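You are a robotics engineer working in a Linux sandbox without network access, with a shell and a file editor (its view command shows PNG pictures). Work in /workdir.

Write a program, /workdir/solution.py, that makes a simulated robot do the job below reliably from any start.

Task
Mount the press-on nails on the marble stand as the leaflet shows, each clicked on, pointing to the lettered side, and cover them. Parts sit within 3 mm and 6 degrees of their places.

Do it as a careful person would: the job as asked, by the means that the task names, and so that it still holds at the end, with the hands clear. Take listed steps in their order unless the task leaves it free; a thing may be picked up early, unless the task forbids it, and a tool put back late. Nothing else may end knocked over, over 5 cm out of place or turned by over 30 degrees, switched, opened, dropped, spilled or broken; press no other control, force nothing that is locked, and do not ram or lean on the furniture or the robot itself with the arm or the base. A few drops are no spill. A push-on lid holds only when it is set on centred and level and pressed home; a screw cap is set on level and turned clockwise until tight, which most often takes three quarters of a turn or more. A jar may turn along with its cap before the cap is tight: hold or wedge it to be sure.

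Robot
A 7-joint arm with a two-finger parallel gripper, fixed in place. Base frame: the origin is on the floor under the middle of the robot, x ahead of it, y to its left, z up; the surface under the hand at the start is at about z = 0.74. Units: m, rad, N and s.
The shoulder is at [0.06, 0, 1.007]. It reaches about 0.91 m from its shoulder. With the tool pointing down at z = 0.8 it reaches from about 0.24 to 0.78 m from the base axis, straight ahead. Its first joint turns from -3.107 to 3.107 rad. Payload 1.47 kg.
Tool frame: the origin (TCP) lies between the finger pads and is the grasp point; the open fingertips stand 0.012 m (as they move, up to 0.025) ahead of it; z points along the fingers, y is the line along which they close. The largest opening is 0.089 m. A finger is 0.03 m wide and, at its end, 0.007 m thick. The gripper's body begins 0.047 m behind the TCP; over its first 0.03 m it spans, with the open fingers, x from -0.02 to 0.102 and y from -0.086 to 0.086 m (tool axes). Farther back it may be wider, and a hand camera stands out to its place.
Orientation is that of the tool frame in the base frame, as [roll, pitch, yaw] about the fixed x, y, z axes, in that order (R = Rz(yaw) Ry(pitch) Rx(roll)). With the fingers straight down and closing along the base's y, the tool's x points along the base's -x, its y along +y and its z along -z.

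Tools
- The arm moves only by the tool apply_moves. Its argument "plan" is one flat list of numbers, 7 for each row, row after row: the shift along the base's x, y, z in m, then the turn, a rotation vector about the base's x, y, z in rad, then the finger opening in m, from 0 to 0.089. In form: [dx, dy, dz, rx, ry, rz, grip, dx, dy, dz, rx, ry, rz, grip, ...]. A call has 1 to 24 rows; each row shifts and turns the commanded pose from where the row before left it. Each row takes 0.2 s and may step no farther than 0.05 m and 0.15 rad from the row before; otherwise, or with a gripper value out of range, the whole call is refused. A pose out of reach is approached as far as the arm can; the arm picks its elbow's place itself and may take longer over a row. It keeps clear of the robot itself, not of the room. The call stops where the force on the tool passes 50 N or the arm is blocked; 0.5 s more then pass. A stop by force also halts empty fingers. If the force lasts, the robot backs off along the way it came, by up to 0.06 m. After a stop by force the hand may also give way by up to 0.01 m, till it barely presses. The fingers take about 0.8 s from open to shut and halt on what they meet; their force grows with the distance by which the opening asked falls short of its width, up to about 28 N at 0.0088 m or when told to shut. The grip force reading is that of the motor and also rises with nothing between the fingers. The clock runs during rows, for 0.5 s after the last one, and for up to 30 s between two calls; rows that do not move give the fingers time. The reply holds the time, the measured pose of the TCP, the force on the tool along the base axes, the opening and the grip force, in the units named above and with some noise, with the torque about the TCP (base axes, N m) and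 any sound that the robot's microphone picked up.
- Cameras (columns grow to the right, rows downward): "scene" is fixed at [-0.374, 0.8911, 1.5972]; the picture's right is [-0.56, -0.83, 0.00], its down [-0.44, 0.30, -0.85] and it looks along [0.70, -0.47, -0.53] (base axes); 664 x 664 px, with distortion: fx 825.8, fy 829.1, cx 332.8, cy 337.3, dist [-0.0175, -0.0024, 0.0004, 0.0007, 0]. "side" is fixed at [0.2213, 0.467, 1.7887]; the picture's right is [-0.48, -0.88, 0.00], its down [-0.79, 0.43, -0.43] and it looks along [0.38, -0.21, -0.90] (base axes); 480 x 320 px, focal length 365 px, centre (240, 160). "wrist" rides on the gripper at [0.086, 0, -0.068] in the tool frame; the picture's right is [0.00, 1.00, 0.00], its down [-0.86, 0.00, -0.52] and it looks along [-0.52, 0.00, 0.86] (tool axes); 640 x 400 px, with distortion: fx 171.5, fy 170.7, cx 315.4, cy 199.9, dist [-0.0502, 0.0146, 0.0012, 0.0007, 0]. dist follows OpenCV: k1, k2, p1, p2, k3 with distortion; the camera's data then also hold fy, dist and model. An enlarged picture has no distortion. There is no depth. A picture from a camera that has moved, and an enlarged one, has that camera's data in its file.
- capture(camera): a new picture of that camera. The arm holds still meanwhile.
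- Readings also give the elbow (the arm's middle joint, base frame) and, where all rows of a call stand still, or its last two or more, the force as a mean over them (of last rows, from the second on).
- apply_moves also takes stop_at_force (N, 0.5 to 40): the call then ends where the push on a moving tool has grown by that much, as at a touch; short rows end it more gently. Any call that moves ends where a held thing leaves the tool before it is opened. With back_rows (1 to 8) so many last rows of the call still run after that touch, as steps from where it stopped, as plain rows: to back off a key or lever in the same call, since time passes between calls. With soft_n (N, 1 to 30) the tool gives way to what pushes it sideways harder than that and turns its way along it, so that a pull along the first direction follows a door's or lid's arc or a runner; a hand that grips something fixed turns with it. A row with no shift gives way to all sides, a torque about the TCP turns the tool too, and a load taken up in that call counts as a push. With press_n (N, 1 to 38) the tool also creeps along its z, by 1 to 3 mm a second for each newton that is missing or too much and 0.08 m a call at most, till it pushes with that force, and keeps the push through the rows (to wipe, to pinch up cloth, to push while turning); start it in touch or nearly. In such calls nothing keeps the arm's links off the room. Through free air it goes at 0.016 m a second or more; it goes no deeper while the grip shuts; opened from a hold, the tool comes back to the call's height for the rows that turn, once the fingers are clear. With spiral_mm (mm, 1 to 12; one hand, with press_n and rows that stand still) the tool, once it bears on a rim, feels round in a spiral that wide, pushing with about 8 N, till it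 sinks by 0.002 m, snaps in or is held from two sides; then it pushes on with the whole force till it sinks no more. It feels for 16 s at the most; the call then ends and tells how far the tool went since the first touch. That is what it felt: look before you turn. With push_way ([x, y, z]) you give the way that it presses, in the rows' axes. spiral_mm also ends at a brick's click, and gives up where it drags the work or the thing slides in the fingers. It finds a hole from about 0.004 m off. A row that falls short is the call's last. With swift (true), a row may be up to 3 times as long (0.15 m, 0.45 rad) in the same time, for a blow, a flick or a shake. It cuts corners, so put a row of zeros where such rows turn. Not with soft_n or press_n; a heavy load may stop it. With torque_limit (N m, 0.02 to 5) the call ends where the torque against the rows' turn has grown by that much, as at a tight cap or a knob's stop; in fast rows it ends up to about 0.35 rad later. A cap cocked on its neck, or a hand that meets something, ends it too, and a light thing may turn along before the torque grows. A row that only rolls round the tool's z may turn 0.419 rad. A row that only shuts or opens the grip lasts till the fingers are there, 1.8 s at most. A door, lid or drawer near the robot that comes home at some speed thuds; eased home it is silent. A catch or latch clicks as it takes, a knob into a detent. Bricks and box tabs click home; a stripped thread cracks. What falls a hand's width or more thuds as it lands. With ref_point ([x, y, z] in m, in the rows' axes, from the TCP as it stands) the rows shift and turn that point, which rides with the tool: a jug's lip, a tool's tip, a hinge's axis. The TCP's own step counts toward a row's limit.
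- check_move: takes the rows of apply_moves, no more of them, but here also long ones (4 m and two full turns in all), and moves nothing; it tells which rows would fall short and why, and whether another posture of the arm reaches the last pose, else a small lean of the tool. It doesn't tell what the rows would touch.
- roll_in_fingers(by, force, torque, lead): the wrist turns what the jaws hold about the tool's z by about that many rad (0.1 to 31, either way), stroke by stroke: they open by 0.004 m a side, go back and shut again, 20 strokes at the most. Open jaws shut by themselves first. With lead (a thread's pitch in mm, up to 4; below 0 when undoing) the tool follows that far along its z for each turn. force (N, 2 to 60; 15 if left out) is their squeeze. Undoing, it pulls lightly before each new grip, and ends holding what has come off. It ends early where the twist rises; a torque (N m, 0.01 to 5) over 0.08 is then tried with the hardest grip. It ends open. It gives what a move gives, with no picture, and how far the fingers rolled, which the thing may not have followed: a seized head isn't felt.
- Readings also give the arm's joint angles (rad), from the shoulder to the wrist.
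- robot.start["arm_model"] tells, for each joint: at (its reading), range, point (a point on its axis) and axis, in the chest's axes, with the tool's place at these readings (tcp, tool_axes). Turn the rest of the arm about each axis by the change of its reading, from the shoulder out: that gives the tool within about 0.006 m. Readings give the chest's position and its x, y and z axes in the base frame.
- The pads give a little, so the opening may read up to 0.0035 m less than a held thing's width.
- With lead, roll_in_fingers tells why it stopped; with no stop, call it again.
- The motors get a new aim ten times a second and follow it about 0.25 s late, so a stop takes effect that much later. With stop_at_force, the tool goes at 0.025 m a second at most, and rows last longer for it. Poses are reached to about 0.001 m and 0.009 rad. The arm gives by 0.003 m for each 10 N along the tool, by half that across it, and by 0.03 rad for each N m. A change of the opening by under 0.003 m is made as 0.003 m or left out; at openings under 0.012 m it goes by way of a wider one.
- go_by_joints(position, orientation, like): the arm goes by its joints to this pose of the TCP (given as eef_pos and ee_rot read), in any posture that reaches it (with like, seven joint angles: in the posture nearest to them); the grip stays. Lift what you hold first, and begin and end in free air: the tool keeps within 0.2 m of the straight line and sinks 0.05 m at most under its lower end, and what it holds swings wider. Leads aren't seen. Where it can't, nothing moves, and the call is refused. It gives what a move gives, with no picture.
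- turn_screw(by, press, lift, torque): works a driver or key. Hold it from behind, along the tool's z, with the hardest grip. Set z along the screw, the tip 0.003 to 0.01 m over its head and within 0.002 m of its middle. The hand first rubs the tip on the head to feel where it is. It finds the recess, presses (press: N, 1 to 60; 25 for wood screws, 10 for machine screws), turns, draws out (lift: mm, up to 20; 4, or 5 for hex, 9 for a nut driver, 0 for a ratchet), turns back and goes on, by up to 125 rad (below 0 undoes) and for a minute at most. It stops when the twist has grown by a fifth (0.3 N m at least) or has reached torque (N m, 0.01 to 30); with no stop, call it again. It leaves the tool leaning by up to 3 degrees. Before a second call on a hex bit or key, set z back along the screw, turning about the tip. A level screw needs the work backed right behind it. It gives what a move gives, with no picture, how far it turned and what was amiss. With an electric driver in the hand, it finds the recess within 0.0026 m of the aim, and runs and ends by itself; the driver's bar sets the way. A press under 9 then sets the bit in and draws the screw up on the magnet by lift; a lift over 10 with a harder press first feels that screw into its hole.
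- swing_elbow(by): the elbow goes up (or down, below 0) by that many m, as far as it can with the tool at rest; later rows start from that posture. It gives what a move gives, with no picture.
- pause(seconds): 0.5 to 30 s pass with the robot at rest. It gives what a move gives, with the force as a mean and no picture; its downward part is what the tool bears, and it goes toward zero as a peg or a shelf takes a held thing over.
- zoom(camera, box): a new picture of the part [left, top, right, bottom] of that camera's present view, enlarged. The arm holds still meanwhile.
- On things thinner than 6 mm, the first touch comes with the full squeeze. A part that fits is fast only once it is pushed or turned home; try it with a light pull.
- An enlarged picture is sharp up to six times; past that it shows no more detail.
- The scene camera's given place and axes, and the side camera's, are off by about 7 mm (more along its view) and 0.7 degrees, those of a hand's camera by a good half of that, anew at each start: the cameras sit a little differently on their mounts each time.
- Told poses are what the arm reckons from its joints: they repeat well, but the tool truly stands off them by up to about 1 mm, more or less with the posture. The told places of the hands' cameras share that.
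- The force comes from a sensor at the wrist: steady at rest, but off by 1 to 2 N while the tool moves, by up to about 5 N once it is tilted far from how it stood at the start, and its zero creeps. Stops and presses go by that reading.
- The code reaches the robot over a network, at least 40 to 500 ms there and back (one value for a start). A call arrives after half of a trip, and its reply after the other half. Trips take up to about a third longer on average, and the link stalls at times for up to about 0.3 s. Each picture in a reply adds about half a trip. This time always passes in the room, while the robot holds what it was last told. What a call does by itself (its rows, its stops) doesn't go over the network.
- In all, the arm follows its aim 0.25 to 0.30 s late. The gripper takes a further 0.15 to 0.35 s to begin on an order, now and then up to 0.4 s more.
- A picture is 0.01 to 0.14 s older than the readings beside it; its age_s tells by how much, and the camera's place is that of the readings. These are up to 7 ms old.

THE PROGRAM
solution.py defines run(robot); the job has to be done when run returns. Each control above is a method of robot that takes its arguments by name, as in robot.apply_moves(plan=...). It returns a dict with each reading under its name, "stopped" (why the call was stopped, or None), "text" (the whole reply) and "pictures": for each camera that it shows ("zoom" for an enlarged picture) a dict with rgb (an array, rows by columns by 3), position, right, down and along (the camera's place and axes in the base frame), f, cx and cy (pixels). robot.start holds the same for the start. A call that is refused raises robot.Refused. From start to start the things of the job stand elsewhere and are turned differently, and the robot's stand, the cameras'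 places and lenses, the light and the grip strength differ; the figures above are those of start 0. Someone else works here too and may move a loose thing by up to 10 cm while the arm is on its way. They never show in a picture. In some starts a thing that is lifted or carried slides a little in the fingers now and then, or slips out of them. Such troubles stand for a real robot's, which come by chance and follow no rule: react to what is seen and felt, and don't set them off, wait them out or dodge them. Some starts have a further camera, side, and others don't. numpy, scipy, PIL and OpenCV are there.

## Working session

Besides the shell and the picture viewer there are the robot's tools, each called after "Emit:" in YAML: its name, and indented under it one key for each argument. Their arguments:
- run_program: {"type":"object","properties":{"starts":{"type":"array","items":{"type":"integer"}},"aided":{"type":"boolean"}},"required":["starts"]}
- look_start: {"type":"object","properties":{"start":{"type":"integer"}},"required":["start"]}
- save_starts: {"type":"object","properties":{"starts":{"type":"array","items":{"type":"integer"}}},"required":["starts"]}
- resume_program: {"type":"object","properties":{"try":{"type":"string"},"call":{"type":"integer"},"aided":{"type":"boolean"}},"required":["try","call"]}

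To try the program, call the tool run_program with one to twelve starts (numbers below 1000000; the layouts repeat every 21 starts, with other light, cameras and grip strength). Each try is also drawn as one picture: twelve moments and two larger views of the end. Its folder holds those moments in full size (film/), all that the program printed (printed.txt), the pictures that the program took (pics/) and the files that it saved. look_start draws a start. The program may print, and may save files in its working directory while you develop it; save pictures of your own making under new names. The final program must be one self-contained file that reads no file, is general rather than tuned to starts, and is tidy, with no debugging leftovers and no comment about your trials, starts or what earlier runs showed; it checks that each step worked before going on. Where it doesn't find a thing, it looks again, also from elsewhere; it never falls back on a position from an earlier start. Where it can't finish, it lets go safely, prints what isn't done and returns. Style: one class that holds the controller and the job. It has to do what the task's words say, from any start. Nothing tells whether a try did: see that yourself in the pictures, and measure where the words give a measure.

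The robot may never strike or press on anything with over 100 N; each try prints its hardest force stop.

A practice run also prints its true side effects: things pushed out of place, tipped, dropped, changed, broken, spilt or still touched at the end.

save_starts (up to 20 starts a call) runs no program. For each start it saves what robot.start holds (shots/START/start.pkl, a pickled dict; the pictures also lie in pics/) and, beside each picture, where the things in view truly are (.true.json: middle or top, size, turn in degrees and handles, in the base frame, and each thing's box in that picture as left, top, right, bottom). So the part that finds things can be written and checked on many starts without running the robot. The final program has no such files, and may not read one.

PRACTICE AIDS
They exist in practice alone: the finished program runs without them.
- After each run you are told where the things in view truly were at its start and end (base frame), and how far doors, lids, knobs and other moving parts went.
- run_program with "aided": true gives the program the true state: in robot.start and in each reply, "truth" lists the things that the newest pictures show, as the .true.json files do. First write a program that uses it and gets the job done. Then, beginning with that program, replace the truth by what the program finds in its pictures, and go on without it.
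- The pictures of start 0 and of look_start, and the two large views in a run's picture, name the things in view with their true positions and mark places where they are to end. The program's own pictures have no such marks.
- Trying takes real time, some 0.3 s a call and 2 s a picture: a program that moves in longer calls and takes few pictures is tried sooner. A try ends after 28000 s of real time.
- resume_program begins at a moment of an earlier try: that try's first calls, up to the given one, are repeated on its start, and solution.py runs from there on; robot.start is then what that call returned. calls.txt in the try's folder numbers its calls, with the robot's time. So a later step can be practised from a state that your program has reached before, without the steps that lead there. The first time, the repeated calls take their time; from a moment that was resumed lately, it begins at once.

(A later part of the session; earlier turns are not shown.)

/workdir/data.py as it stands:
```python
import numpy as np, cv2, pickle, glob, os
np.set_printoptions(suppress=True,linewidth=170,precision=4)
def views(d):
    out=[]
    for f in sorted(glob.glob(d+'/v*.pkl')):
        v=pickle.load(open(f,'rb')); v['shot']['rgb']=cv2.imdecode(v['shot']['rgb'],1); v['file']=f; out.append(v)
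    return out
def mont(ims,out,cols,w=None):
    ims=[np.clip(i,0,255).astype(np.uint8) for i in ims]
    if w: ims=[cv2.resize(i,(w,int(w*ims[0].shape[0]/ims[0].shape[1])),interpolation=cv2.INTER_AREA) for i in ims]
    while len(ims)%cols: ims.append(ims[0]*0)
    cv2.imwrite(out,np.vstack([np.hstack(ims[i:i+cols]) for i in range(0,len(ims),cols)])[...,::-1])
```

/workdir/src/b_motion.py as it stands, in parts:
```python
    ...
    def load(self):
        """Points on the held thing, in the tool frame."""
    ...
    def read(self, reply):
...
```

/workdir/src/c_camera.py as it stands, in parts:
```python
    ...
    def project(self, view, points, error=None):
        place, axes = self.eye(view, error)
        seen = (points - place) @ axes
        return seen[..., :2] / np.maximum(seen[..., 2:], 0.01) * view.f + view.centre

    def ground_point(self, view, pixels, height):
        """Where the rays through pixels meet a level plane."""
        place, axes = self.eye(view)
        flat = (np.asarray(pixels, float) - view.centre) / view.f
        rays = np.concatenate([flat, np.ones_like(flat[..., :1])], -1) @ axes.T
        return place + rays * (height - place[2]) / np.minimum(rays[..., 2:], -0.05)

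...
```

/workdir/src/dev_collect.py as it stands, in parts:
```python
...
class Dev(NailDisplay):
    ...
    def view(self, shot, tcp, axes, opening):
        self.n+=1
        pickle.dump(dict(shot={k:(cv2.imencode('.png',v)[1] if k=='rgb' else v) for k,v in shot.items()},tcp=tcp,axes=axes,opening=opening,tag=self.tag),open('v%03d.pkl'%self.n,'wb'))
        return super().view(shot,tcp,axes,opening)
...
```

Emit:
run_program:
  starts: [13,14,15,16,17,18,19]
  aided: true

```text
start 13: the program ran to its end; ended at 120 s after 115 calls; force stops 0; side effects: none; picture: runs/013_start13/film.png
truly, at the start (base frame, m): marble nail stand middle [0.52, 0.002, 0.753], turned -91.0 degrees; nail tip holder middle [0.691, 0.51, 0.763], turned 132.0 degrees; nail tip holder middle [0.654, 0.229, 0.763], turned 47.0 degrees; nail tip holder middle [0.53, 0.288, 0.771], turned -83.0 degrees; nail tip holder middle [0.56, 0.154, 0.771], turned 77.0 degrees; nail tip holder middle [0.625, 0.476, 0.763], turned 105.0 degrees; clear dust cover middle [0.623, 0.007, 0.782], turned -93.0 degrees; red press-on nail middle [0.724, -0.221, 0.748], turned 120.0 degrees; pink press-on nail middle [0.448, -0.085, 0.748], turned 38.0 degrees; white press-on nail middle [0.634, -0.375, 0.748], turned 56.0 degrees; purple press-on nail middle [0.538, -0.295, 0.756], turned -90.0 degrees; blue press-on nail middle [0.467, -0.252, 0.746], turned 77.0 degrees; tip holder board middle [0.54, 0.289, 0.744], turned -83.0 degrees
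truly, at the end (base frame, m): marble nail stand middle [0.52, 0.002, 0.753], turned -91.0 degrees; nail tip holder middle [0.691, 0.51, 0.763], turned 132.0 degrees; nail tip holder middle [0.654, 0.229, 0.763], turned 47.0 degrees; nail tip holder middle [0.53, 0.288, 0.771], turned -83.0 degrees; nail tip holder middle [0.56, 0.154, 0.771], turned 77.0 degrees; nail tip holder middle [0.625, 0.476, 0.763], turned 105.0 degrees; clear dust cover middle [0.623, 0.007, 0.782], turned -93.0 degrees; red press-on nail middle [0.724, -0.221, 0.748], turned 120.0 degrees; pink press-on nail middle [0.448, -0.085, 0.748], turned 38.0 degrees; white press-on nail middle [0.634, -0.375, 0.748], turned 56.0 degrees; purple press-on nail middle [0.538, -0.295, 0.756], turned -90.0 degrees; blue press-on nail middle [0.467, -0.252, 0.746], turned 77.0 degrees; tip holder board middle [0.54, 0.289, 0.744], turned -83.0 degrees
tiles 27.448461771011353
all 99.46710014343262

start 14: the program ran to its end; ended at 126 s after 113 calls; force stops 0; side effects: none; picture: runs/013_start14/film.png
truly, at the start (base frame, m): marble nail stand middle [0.521, 0.013, 0.753], turned -83.0 degrees; nail tip holder middle [0.575, 0.209, 0.771], turned 150.0 degrees; nail tip holder middle [0.357, 0.189, 0.763], turned -163.0 degrees; nail tip holder middle [0.54, 0.305, 0.771], turned -90.0 degrees; nail tip holder middle [0.614, 0.535, 0.763], turned -77.0 degrees; nail tip holder middle [0.634, 0.231, 0.763], turned -99.0 degrees; clear dust cover middle [0.644, -0.002, 0.782], turned -99.0 degrees; red press-on nail middle [0.74, -0.304, 0.748], turned -59.0 degrees; pink press-on nail middle [0.568, -0.337, 0.754], turned -73.0 degrees; white press-on nail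 middle [0.671, -0.289, 0.748], turned -79.0 degrees; purple press-on nail middle [0.538, -0.295, 0.756], turned -90.0 degrees; blue press-on nail middle [0.483, -0.184, 0.746], turned -74.0 degrees; tip holder board middle [0.55, 0.305, 0.744], turned -90.0 degrees; nail display leaflet middle [0.844, 0.035, 0.873], turned -78.0 degrees; nail tip board middle [0.55, -0.295, 0.747], turned -90.0 degrees
truly, at the end (base frame, m): marble nail stand middle [0.521, 0.013, 0.753], turned -83.0 degrees; nail tip holder middle [0.575, 0.209, 0.771], turned 150.0 degrees; nail tip holder middle [0.357, 0.189, 0.763], turned -163.0 degrees; nail tip holder middle [0.54, 0.305, 0.771], turned -90.0 degrees; nail tip holder middle [0.614, 0.535, 0.763], turned -77.0 degrees; nail tip holder middle [0.634, 0.231, 0.763], turned -99.0 degrees; clear dust cover middle [0.644, -0.002, 0.782], turned -99.0 degrees; red press-on nail middle [0.74, -0.304, 0.748], turned -59.0 degrees; pink press-on nail middle [0.568, -0.337, 0.754], turned -73.0 degrees; white press-on nail middle [0.671, -0.289, 0.748], turned -79.0 degrees; purple press-on nail middle [0.538, -0.295, 0.756], turned -90.0 degrees; blue press-on nail middle [0.483, -0.184, 0.746], turned -74.0 degrees; tip holder board middle [0.55, 0.305, 0.744], turned -90.0 degrees
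tiles 25.909019947052002
all 103.49820399284363

start 15: the program ran to its end; ended at 123 s after 117 calls; force stops 0; side effects: none; picture: runs/013_start15/film.png
truly, at the start (base frame, m): marble nail stand middle [0.54, 0.019, 0.753], turned -91.0 degrees; nail tip holder middle [0.38, 0.286, 0.763], turned -110.0 degrees; nail tip holder middle [0.679, 0.194, 0.763], turned -123.0 degrees; nail tip holder middle [0.561, 0.303, 0.771], turned -89.0 degrees; nail tip holder middle [0.661, 0.434, 0.763], turned -147.0 degrees; nail tip holder middle [0.545, 0.39, 0.771], turned 88.0 degrees; clear dust cover middle [0.642, 0.01, 0.782], turned -99.0 degrees; red press-on nail middle [0.663, -0.531, 0.748], turned -89.0 degrees; pink press-on nail middle [0.616, -0.207, 0.748], turned 28.0 degrees; white press-on nail middle [0.701, -0.284, 0.748], turned -82.0 degrees; purple press-on nail middle [0.538, -0.295, 0.756], turned -90.0 degrees; blue press-on nail middle [0.551, -0.141, 0.747], turned 122.0 degrees; nail tip board middle [0.55, -0.295, 0.747], turned -90.0 degrees
truly, at the end (base frame, m): marble nail stand middle [0.54, 0.019, 0.753], turned -91.0 degrees; nail tip holder middle [0.38, 0.286, 0.763], turned -110.0 degrees; nail tip holder middle [0.679, 0.194, 0.763], turned -123.0 degrees; nail tip holder middle [0.561, 0.303, 0.771], turned -89.0 degrees; nail tip holder middle [0.661, 0.434, 0.763], turned -147.0 degrees; nail tip holder middle [0.545, 0.39, 0.771], turned 88.0 degrees; clear dust cover middle [0.642, 0.01, 0.782], turned -99.0 degrees; red press-on nail middle [0.663, -0.531, 0.748], turned -89.0 degrees; pink press-on nail middle [0.616, -0.207, 0.748], turned 28.0 degrees; white press-on nail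 middle [0.701, -0.284, 0.748], turned -82.0 degrees; blue press-on nail middle [0.551, -0.141, 0.747], turned 122.0 degrees; tip holder board middle [0.571, 0.303, 0.744], turned -89.0 degrees
tiles 27.22217106819153
all 99.21500444412231

start 16: the program ran to its end; ended at 115 s after 115 calls; force stops 0; side effects: none; picture: runs/013_start16/film.png
truly, at the start (base frame, m): marble nail stand middle [0.544, 0.009, 0.753], turned -89.0 degrees; nail tip holder middle [0.485, 0.174, 0.763], turned -84.0 degrees; nail tip holder middle [0.711, 0.286, 0.763], turned 73.0 degrees; nail tip holder middle [0.563, 0.309, 0.771], turned -91.0 degrees; nail tip holder middle [0.374, 0.35, 0.763], turned -20.0 degrees; nail tip holder middle [0.676, 0.236, 0.763], turned -85.0 degrees; clear dust cover middle [0.654, 0.007, 0.782], turned -95.0 degrees; red press-on nail middle [0.66, -0.3, 0.748], turned -105.0 degrees; pink press-on nail middle [0.45, 0.048, 0.748], turned 117.0 degrees; white press-on nail middle [0.752, -0.288, 0.748], turned 159.0 degrees; purple press-on nail middle [0.538, -0.295, 0.756], turned -90.0 degrees; blue press-on nail middle [0.384, -0.06, 0.746], turned 158.0 degrees; tip holder board middle [0.573, 0.309, 0.744], turned -91.0 degrees
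truly, at the end (base frame, m): marble nail stand middle [0.544, 0.009, 0.753], turned -89.0 degrees; nail tip holder middle [0.485, 0.174, 0.763], turned -84.0 degrees; nail tip holder middle [0.711, 0.286, 0.763], turned 73.0 degrees; nail tip holder middle [0.563, 0.309, 0.771], turned -91.0 degrees; nail tip holder middle [0.374, 0.35, 0.763], turned -20.0 degrees; nail tip holder middle [0.676, 0.236, 0.763], turned -85.0 degrees; clear dust cover middle [0.654, 0.007, 0.782], turned -95.0 degrees; red press-on nail middle [0.66, -0.3, 0.748], turned -105.0 degrees; pink press-on nail middle [0.45, 0.048, 0.748], turned 117.0 degrees; white press-on nail middle [0.752, -0.288, 0.748], turned 159.0 degrees; purple press-on nail middle [0.538, -0.295, 0.756], turned -90.0 degrees; blue press-on nail middle [0.384, -0.06, 0.746], turned 158.0 degrees; tip holder board middle [0.573, 0.309, 0.744], turned -91.0 degrees
truly, parts that move: noodle press thickness dial turns from 0 (shut) to 100 (open) degrees: 0 at the start, 0 to 0 on the way, 0 at the end
tiles 26.044081926345825
all 93.6231632232666

start 17: the program ran to its end; ended at 125 s after 122 calls; force stops 0; side effects: none; picture: runs/013_start17/film.png
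truly, at the start (base frame, m): marble nail stand middle [0.551, 0.149, 0.753], turned -92.0 degrees; nail tip holder middle [0.472, 0.345, 0.763], turned -106.0 degrees; nail tip holder middle [0.732, 0.455, 0.763], turned 103.0 degrees; nail tip holder middle [0.54, 0.455, 0.771], turned -90.0 degrees; nail tip holder middle [0.409, 0.483, 0.763], turned -165.0 degrees; nail tip holder middle [0.636, 0.381, 0.749], turned -77.0 degrees; clear dust cover middle [0.652, 0.155, 0.782], turned -91.0 degrees; red press-on nail middle [0.644, -0.206, 0.748], turned 169.0 degrees; pink press-on nail middle [0.454, 0.143, 0.748], turned -31.0 degrees; white press-on nail middle [0.645, -0.291, 0.748], turned 102.0 degrees; purple press-on nail middle [0.538, -0.145, 0.756], turned -90.0 degrees; blue press-on nail middle [0.611, -0.109, 0.75], turned 5.0 degrees; tip holder board middle [0.55, 0.455, 0.744], turned -90.0 degrees; nail display leaflet middle [0.832, 0.118, 0.873], turned -84.0 degrees
truly, at the end (base frame, m): marble nail stand middle [0.551, 0.149, 0.753], turned -92.0 degrees; nail tip holder middle [0.472, 0.345, 0.763], turned -106.0 degrees; nail tip holder middle [0.732, 0.455, 0.763], turned 103.0 degrees; nail tip holder middle [0.54, 0.455, 0.771], turned -90.0 degrees; nail tip holder middle [0.409, 0.483, 0.763], turned -165.0 degrees; nail tip holder middle [0.636, 0.381, 0.749], turned -77.0 degrees; clear dust cover middle [0.652, 0.155, 0.782], turned -91.0 degrees; red press-on nail middle [0.644, -0.206, 0.748], turned 169.0 degrees; pink press-on nail middle [0.454, 0.143, 0.748], turned -31.0 degrees; white press-on nail middle [0.645, -0.291, 0.748], turned 102.0 degrees; purple press-on nail middle [0.538, -0.145, 0.756], turned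 -90.0 degrees; blue press-on nail middle [0.611, -0.109, 0.75], turned 5.0 degrees; tip holder board middle [0.55, 0.455, 0.744], turned -90.0 degrees
truly, parts that move: noodle press thickness dial turns from 0 (shut) to 100 (open) degrees: 0 at the start, 0 to 0 on the way, 0 at the end
tiles 26.845930099487305
all 103.28624105453491

start 18: the program ran to its end; ended at 170 s after 114 calls; force stops 0; side effects: none; picture: runs/013_start18/film.png
truly, at the start (base frame, m): marble nail stand middle [0.531, 0.158, 0.753], turned -96.0 degrees; nail tip holder middle [0.686, 0.348, 0.763], turned 65.0 degrees; nail tip holder middle [0.774, 0.434, 0.763], turned 150.0 degrees; nail tip holder middle [0.535, 0.455, 0.771], turned -88.0 degrees; nail tip holder middle [0.433, 0.477, 0.763], turned -10.0 degrees; nail tip holder middle [0.574, 0.374, 0.771], turned -13.0 degrees; clear dust cover middle [0.657, 0.162, 0.782], turned -99.0 degrees; red press-on nail middle [0.653, -0.01, 0.748], turned -161.0 degrees; pink press-on nail middle [0.372, 0.047, 0.748], turned -173.0 degrees; white press-on nail middle [0.716, -0.231, 0.748], turned -84.0 degrees; purple press-on nail middle [0.538, -0.145, 0.756], turned -90.0 degrees; blue press-on nail middle [0.427, 0.143, 0.746], turned -12.0 degrees
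truly, at the end (base frame, m): marble nail stand middle [0.531, 0.158, 0.753], turned -96.0 degrees; nail tip holder middle [0.686, 0.348, 0.763], turned 65.0 degrees; nail tip holder middle [0.774, 0.434, 0.763], turned 150.0 degrees; nail tip holder middle [0.535, 0.455, 0.771], turned -88.0 degrees; nail tip holder middle [0.433, 0.477, 0.763], turned -10.0 degrees; nail tip holder middle [0.574, 0.374, 0.771], turned -13.0 degrees; clear dust cover middle [0.657, 0.162, 0.782], turned -99.0 degrees; red press-on nail middle [0.653, -0.01, 0.748], turned -161.0 degrees; pink press-on nail middle [0.372, 0.047, 0.748], turned -173.0 degrees; white press-on nail middle [0.716, -0.231, 0.748], turned -84.0 degrees; purple press-on nail middle [0.538, -0.145, 0.756], turned -90.0 degrees; blue press-on nail middle [0.427, 0.143, 0.746], turned -12.0 degrees; tip holder board middle [0.545, 0.455, 0.744], turned -88.0 degrees
truly, parts that move: noodle press thickness dial turns from 0 (shut) to 100 (open) degrees: 0 at the start, 0 to 0 on the way, 0 at the end
tiles 34.3088538646698
all 124.10012674331665

start 19: the program ran to its end; ended at 116 s after 110 calls; force stops 0; side effects: none; picture: runs/013_start19/film.png
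truly, at the start (base frame, m): marble nail stand middle [0.53, -0.047, 0.753], turned -87.0 degrees; nail tip holder middle [0.687, 0.265, 0.763], turned -22.0 degrees; nail tip holder middle [0.648, 0.186, 0.763], turned -117.0 degrees; nail tip holder middle [0.54, 0.255, 0.771], turned -90.0 degrees; nail tip holder middle [0.591, 0.366, 0.771], turned -96.0 degrees; nail tip holder middle [0.361, 0.181, 0.763], turned -12.0 degrees; clear dust cover middle [0.651, -0.054, 0.782], turned -84.0 degrees; red press-on nail middle [0.774, -0.328, 0.748], turned 104.0 degrees; pink press-on nail middle [0.594, -0.329, 0.754], turned 79.0 degrees; white press-on nail middle [0.687, -0.29, 0.748], turned 179.0 degrees; purple press-on nail middle [0.538, -0.345, 0.756], turned -90.0 degrees; blue press-on nail middle [0.429, -0.094, 0.746], turned 84.0 degrees; nail tip board middle [0.55, -0.345, 0.747], turned -90.0 degrees
truly, at the end (base frame, m): marble nail stand middle [0.53, -0.047, 0.753], turned -87.0 degrees; nail tip holder middle [0.687, 0.265, 0.763], turned -22.0 degrees; nail tip holder middle [0.648, 0.186, 0.763], turned -117.0 degrees; nail tip holder middle [0.54, 0.255, 0.771], turned -90.0 degrees; nail tip holder middle [0.591, 0.366, 0.771], turned -96.0 degrees; nail tip holder middle [0.361, 0.181, 0.763], turned -12.0 degrees; clear dust cover middle [0.651, -0.054, 0.782], turned -84.0 degrees; red press-on nail middle [0.774, -0.328, 0.748], turned 104.0 degrees; pink press-on nail middle [0.594, -0.329, 0.754], turned 79.0 degrees; white press-on nail middle [0.687, -0.29, 0.748], turned 179.0 degrees; purple press-on nail middle [0.538, -0.345, 0.756], turned -90.0 degrees; blue press-on nail middle [0.429, -0.094, 0.746], turned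 84.0 degrees; tip holder board middle [0.55, 0.255, 0.744], turned -90.0 degrees
tiles 27.73283553123474
holder [0.687 0.265 0.763] no clear route was found
all 95.46264433860779
```

```bash
cd /workdir && tail -8 runs/012_start4/calls.txt | cut -c1-330; python -c "
from data import *
ims=[]
for s in [0,1,2,3,4,5,6,7,9,10,11,12]:
    V=views('runs/012_start%d'%s); ims.append(V[1]['shot']['rgb'])
mont(ims,'m.png',4,480)"
```

```text
68 71.4 s go_by_joints
69 73.4 s go_by_joints
70 74.8 s go_by_joints
71 75.8 s pause
72 75.9 s zoom
73 77.4 s apply_moves
74 78.5 s pause
75 78.6 s zoom
```

View /workdir/m.png

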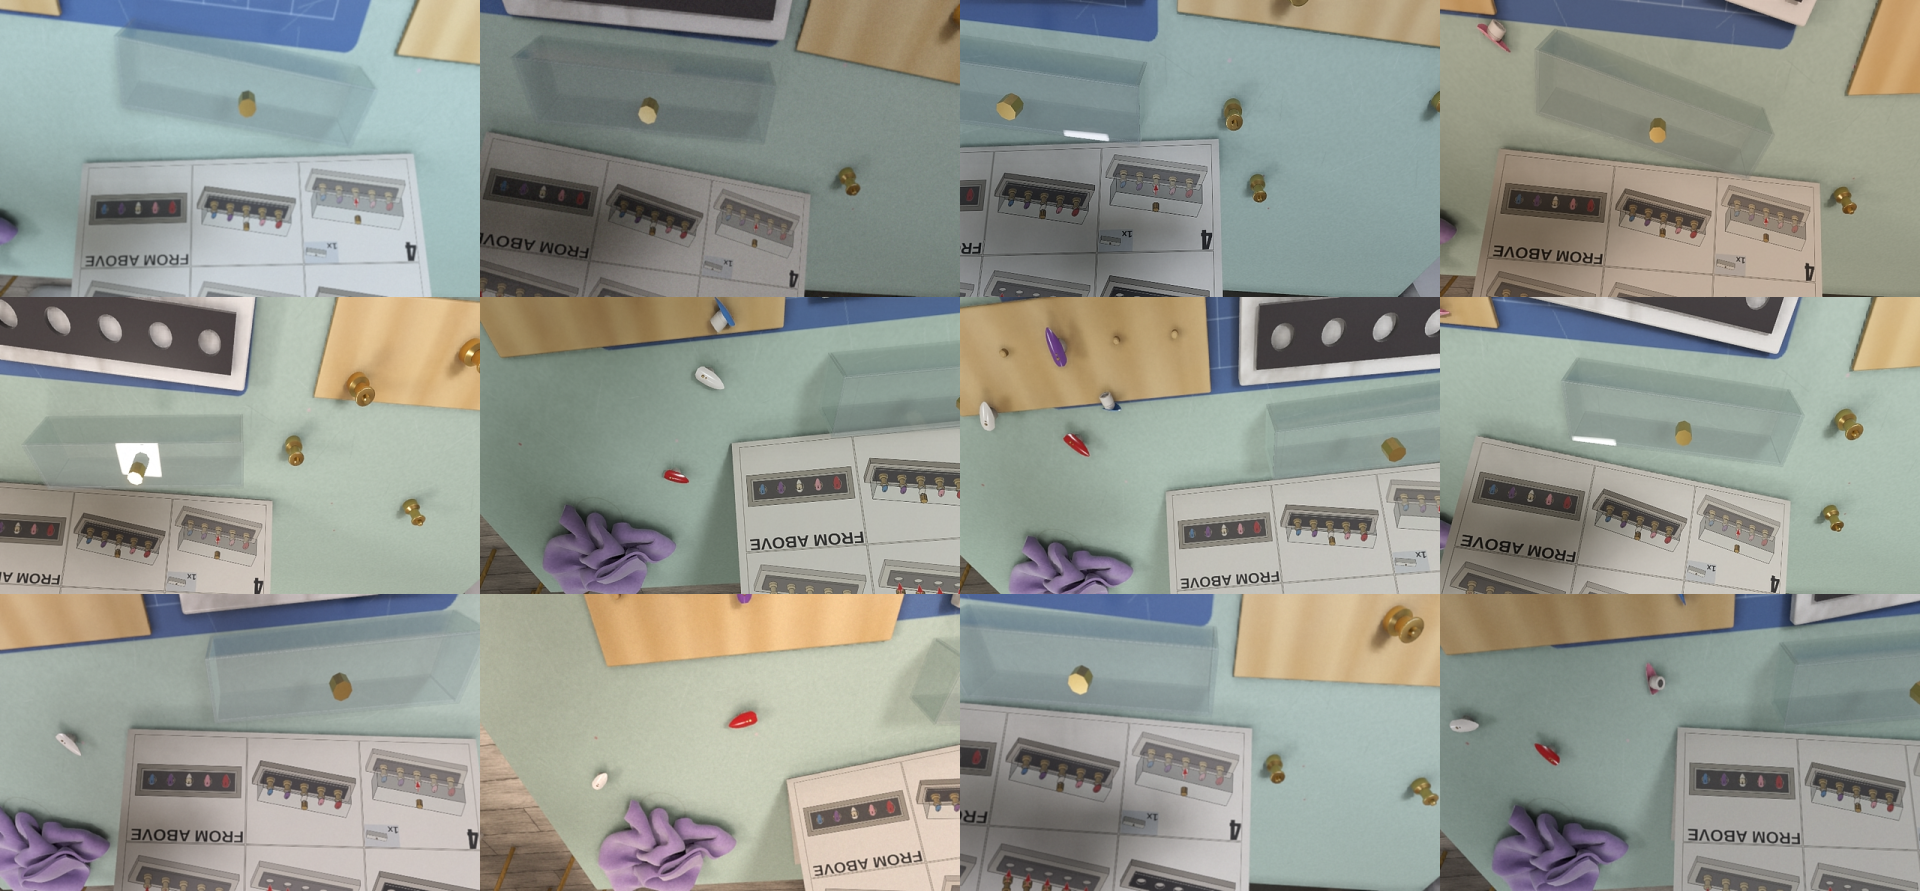

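```bash
cd /workdir && cat >> data.py <<'E'
def rundir(s): return 'runs/011_start8' if s==8 else 'runs/012_start%d'%s if s<13 else 'runs/013_start%d'%s
def truth(s):
    T={}
    for x in pickle.load(open(rundir(s)+'/truth.pkl','rb')): T[(x['name'],tuple(x['centre']))]=x
    return list(T.values())
def src(*names):
    g={'__name__':'m'}; exec(compile(''.join(open('src/'+n+'.py').read() for n in names),'sol','exec'),g); return g
class Rb: Refused=Exception
def job(g,s,d=None):
    d=d or rundir(s); r=Rb(); r.start=pickle.load(open(d+'/start.pkl','rb')); j=g['NailDisplay'](r); V=[]
    for v in views(d):
        w=j.view(v['shot'],v['tcp'],v['axes'],v['opening']); w.tag=v['tag']; V.append(w)
    return j,V
E
cat > t1.py <<'E'
from data import *
g=src('a_head','b_motion','c_camera')
ims=[]
for s in range(20):
    j,V=job(g,s); T=[v for v in V if v.tag=='tile']
    X,Y=np.meshgrid(np.arange(.15,1.0,.002),np.arange(.8,-.8,-.002),indexing='ij'); P=np.stack([X,Y,X*0+.745],-1)[::-1]
    best=np.full(X.shape,-1e9); M=np.zeros(X.shape+(3,),np.float32)
    for v in T:
        uv=j.project(v,P).astype(np.float32); m=np.minimum(np.minimum(uv[...,0],639-uv[...,0]),np.minimum(uv[...,1],399-uv[...,1]))
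        im=cv2.remap(v.rgb,uv[...,0],uv[...,1],cv2.INTER_LINEAR); k=(m>best)&(m>0); M[k]=im[k]; best[k]=m[k]
    px=M[best>0]; L=np.log(px+4); a=L[:,0]-L[:,1]; b=L[:,2]-L[:,1]
    k=(a<0)&(b<.15)&(a>-.5)&(b>-.4); H,ea,eb=np.histogram2d(a[k],b[k],[50,55],[[-.5,0],[-.4,.15]]); H=cv2.GaussianBlur(H,(0,0),2); i,jj=np.unravel_index(H.argmax(),H.shape)
    k=np.hypot(a-ea[i],b-eb[jj])<.04; tc=np.median(px[k],0)
    per=[]
    for v in V:
        q=v.rgb.reshape(-1,3)[::7]; L=np.log(q+4); kk=np.hypot(L[:,0]-L[:,1]-ea[i],L[:,2]-L[:,1]-eb[jj])<.05
        per.append(int(np.median(q[kk,1])) if kk.mean()>.1 else 0)
    print(s,tc.round(),round(ea[i],2),round(eb[jj],2),round(k.mean(),2),per[:7],min(p for p in per if p),max(per))
    ims.append(M/tc*[150,170,150])
mont(ims[:6],'m.png',2)
E
python t1.py
```

```text
0 [168. 195. 194.] -0.15 0.0 0.43 [206, 187, 195, 195, 184, 200, 203] 114 223
1 [121. 133. 127.] -0.09 -0.04 0.46 [138, 130, 124, 137, 126, 137, 154] 93 154
2 [153. 175. 174.] -0.14 -0.01 0.48 [190, 161, 174, 174, 178, 189, 193] 108 193
3 [162. 165. 145.] -0.01 -0.13 0.45 [165, 154, 173, 162, 174, 160, 174] 101 174
4 [187. 199. 184.] -0.07 -0.08 0.47 [202, 185, 208, 202, 226, 192, 199] 173 226
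5 [165. 185. 172.] -0.12 -0.08 0.43 [177, 146, 189, 199, 207, 213, 189] 132 213
6 [156. 174. 163.] -0.11 -0.07 0.44 [174, 164, 169, 182, 181, 202, 177] 134 202
7 [163. 179. 167.] -0.1 -0.07 0.45 [185, 181, 193, 176, 162, 194, 206] 125 206
8 [173. 182. 166.] -0.05 -0.09 0.44 [180, 159, 195, 187, 191, 193, 165] 142 209
9 [168. 180. 172.] -0.07 -0.05 0.46 [187, 165, 184, 173, 183, 196, 179] 130 200
10 [185. 191. 171.] -0.01 -0.11 0.45 [172, 188, 181, 201, 217, 159, 174] 135 217
11 [156. 173. 169.] -0.1 -0.03 0.46 [171, 178, 155, 178, 165, 181, 207] 114 207
12 [135. 152. 145.] -0.12 -0.05 0.46 [147, 142, 142, 159, 170, 160, 151] 119 170
13 [189. 195. 181.] -0.03 -0.07 0.47 [193, 180, 188, 200, 198, 199, 219] 142 219
14 [190. 208. 202.] -0.09 -0.03 0.49 [224, 214, 182, 213, 195, 242, 224] 143 242
15 [150. 176. 173.] -0.16 -0.02 0.48 [175, 162, 170, 181, 196, 185, 181] 139 196
16 [146. 157. 155.] -0.08 -0.02 0.46 [169, 154, 152, 156, 165, 171, 188] 120 188
17 [189. 200. 183.] -0.06 -0.09 0.46 [203, 193, 209, 225, 200, 202, 192] 163 225
18 [167. 181. 163.] -0.08 -0.1 0.43 [191, 180, 185, 176, 170, 183, 209] 150 209
19 [172. 192. 190.] -0.11 -0.01 0.49 [194, 172, 194, 195, 206, 193, 208] 135 208
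```

View /workdir/m.png

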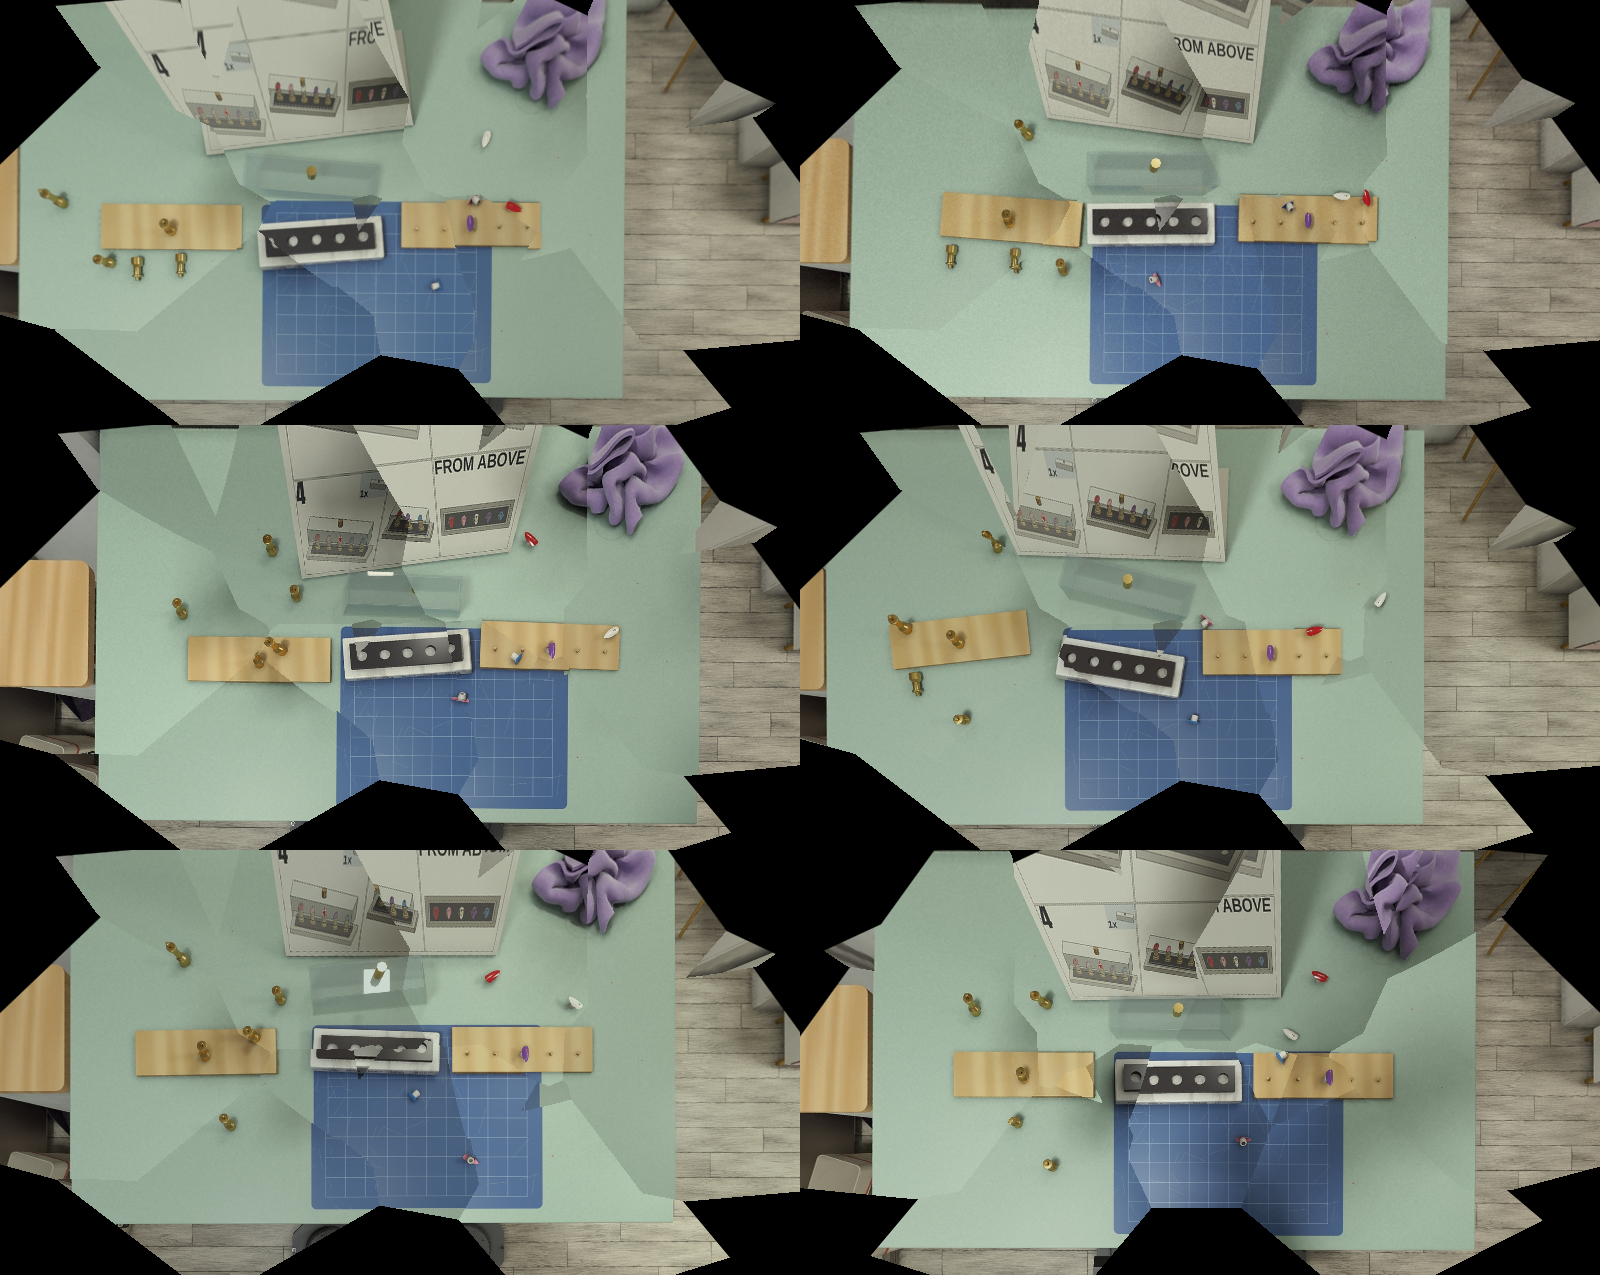

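```bash
cd /workdir && cat >> data.py <<'E'
def balance(T):
    px=np.vstack([v.rgb[::6,::6].reshape(-1,3) for v in T]); L=np.log(px+4); a=L[:,0]-L[:,1]; b=L[:,2]-L[:,1]
    k=(a+b<-.06)&(a<.05)&(b<.1); m=np.median(np.c_[a,b][k],0); k=np.hypot(a-m[0],b-m[1])<.04
    tc=np.median(px[k]/px[k,1:2],0); return np.array([.91,1,.935])/tc
E
cat > t2.py <<'E'
from data import *
g=src('a_head','b_motion','c_camera')
ims={k:[] for k in ['blue','pink','white','red','purple','holder']}
for s in range(20):
    j,V=job(g,s); gain=balance([v for v in V if v.tag=='tile']); seen=set()
    for v in V:
        if isinstance(v.tag,tuple) and str(v.tag) not in seen:
            seen.add(str(v.tag)); u=j.project(v,np.array(v.tag[1])); im=cv2.getRectSubPix(v.rgb*gain.astype(np.float32),(320,320),tuple(map(float,u))).copy(); im=cv2.resize(im,(190,190),interpolation=cv2.INTER_AREA)
            im=np.clip(im,0,255).astype(np.uint8); cv2.putText(im,str(s),(2,14),0,.5,(255,255,0)); ims[v.tag[0]].append(im)
pad=lambda l:l+[l[0]*0]*(20-len(l))
mont(pad(ims['blue'])+pad(ims['pink'])+pad(ims['white'])[:10]+ims['holder'][:10],'m.png',10)
E
python t2.py
```

```text
(no output)
```

View /workdir/m.png

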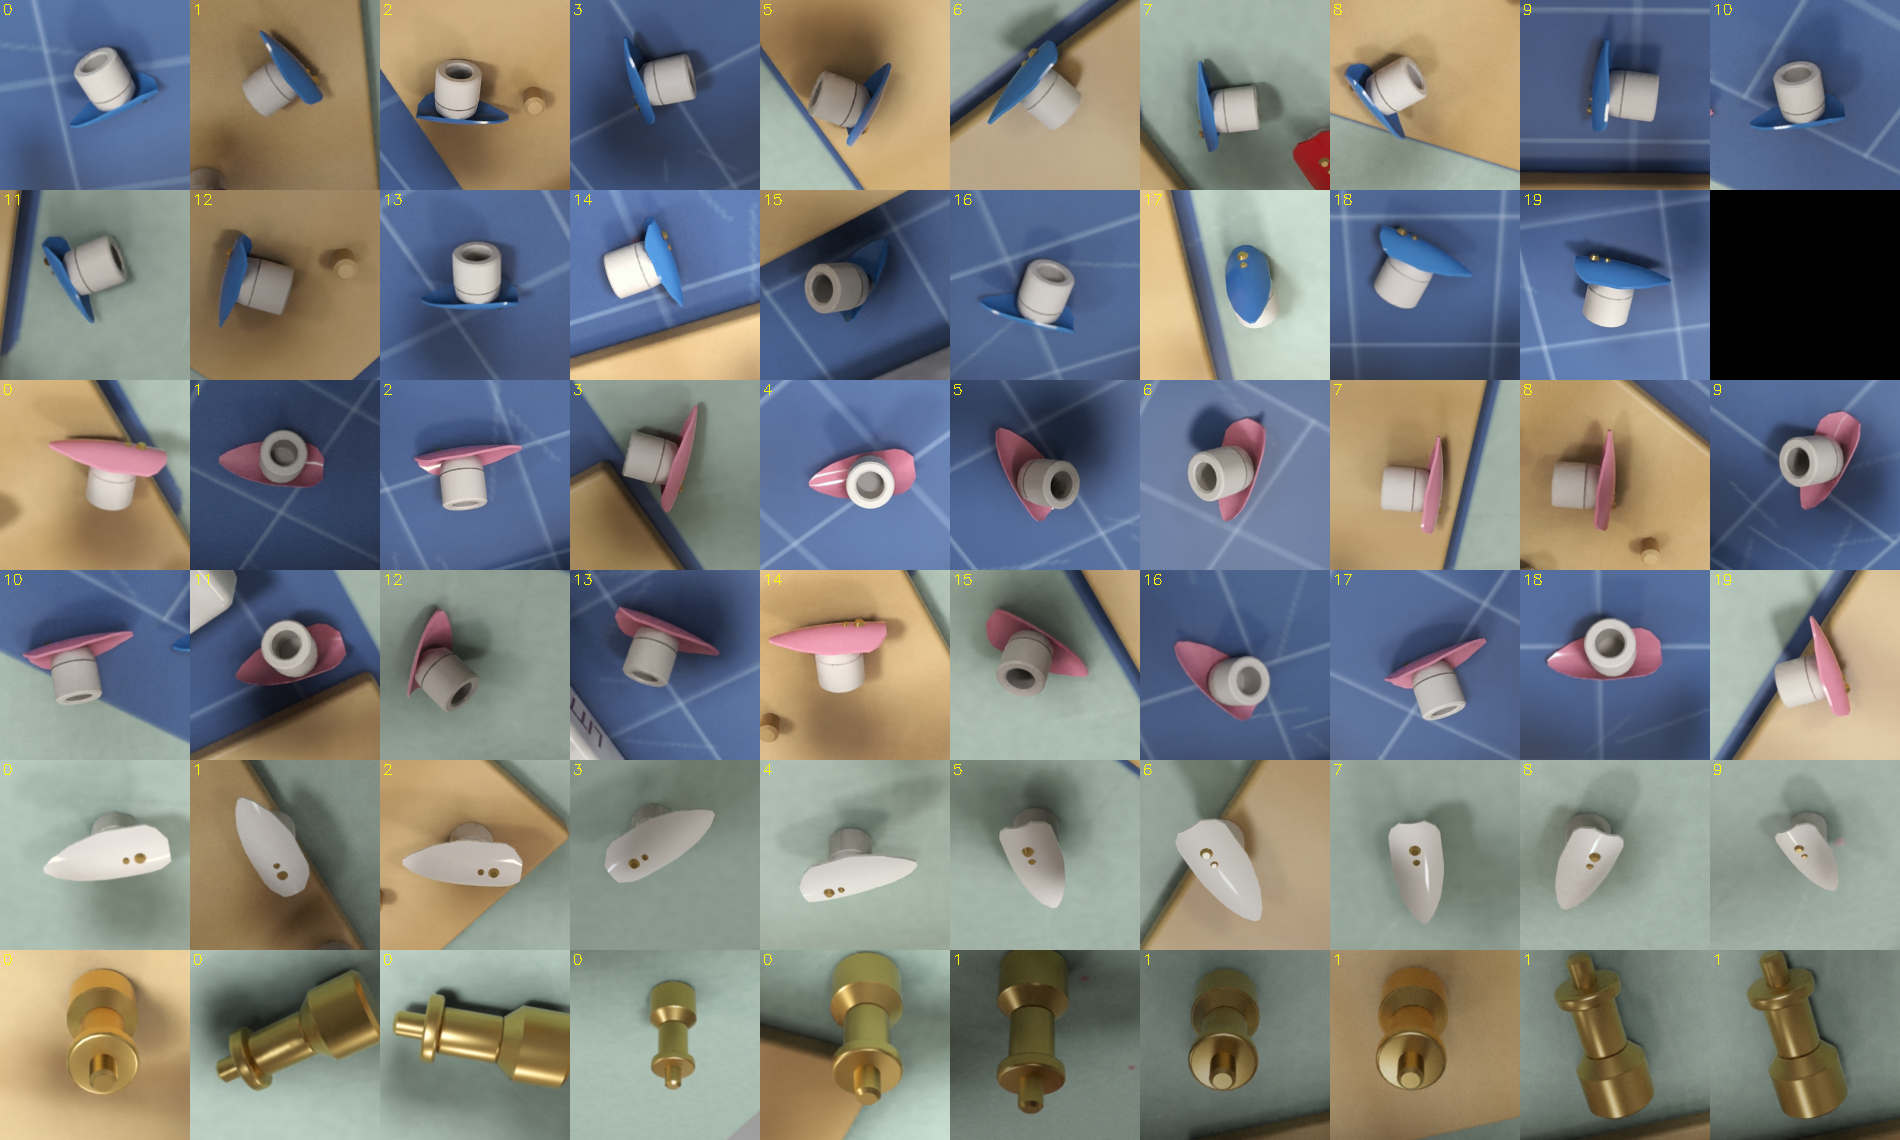

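```bash
cd /workdir && cat > t3.py <<'E'
from data import *
g=src('a_head','b_motion','c_camera')
px={k:[] for k in ['blue','pink','white','red','purple','holder','tile','stand']}
for s in range(20):
    j,V=job(g,s); gain=balance([v for v in V if v.tag=='tile']).astype(np.float32)
    for v in V:
        im=cv2.GaussianBlur(v.rgb*gain,(0,0),1)
        if isinstance(v.tag,tuple):
            u=j.project(v,np.array(v.tag[1])); px[v.tag[0]].append(cv2.getRectSubPix(im,(150,150),tuple(map(float,u)))[::2,::2].reshape(-1,3))
        elif v.tag=='stand': px['stand'].append(im[::3,::3].reshape(-1,3))
        elif v.tag=='tile':
            yy,xx=np.mgrid[:400:4,:640:4]; P=j.ground_point(v,np.stack([xx,yy],-1),.745); k=(P[...,0]>.25)&(P[...,0]<.85)&(np.abs(P[...,1]-.1)<.5); px['tile'].append(im[::4,::4][k])
ims=[]
for k,p in px.items():
    p=np.vstack(p); L=np.log(p+8); a=L[:,0]-L[:,1]; b=L[:,2]-L[:,1]
    H=np.histogram2d(-b,a,[240,240],[[-1.2,1.2],[-1.2,1.2]])[0]; H=np.log1p(H)/np.log1p(H.max())
    im=cv2.resize(cv2.applyColorMap((H*255).astype(np.uint8),cv2.COLORMAP_INFERNO)[...,::-1],(480,480),interpolation=cv2.INTER_NEAREST).copy()
    for t in np.arange(-1.2,1.21,.2):
        q=int(round(240+200*t)); im[q%480,::4]=120; im[::4,q%480]=120
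    im[240,::2]=200; im[::2,240]=200
    cv2.putText(im,k+' %.2f %.2f'%(a.max(),b.min()),(2,14),0,.5,(255,255,0)); ims.append(im)
mont(ims,'m.png',4)
E
python t3.py
```

```text
(no output)
```

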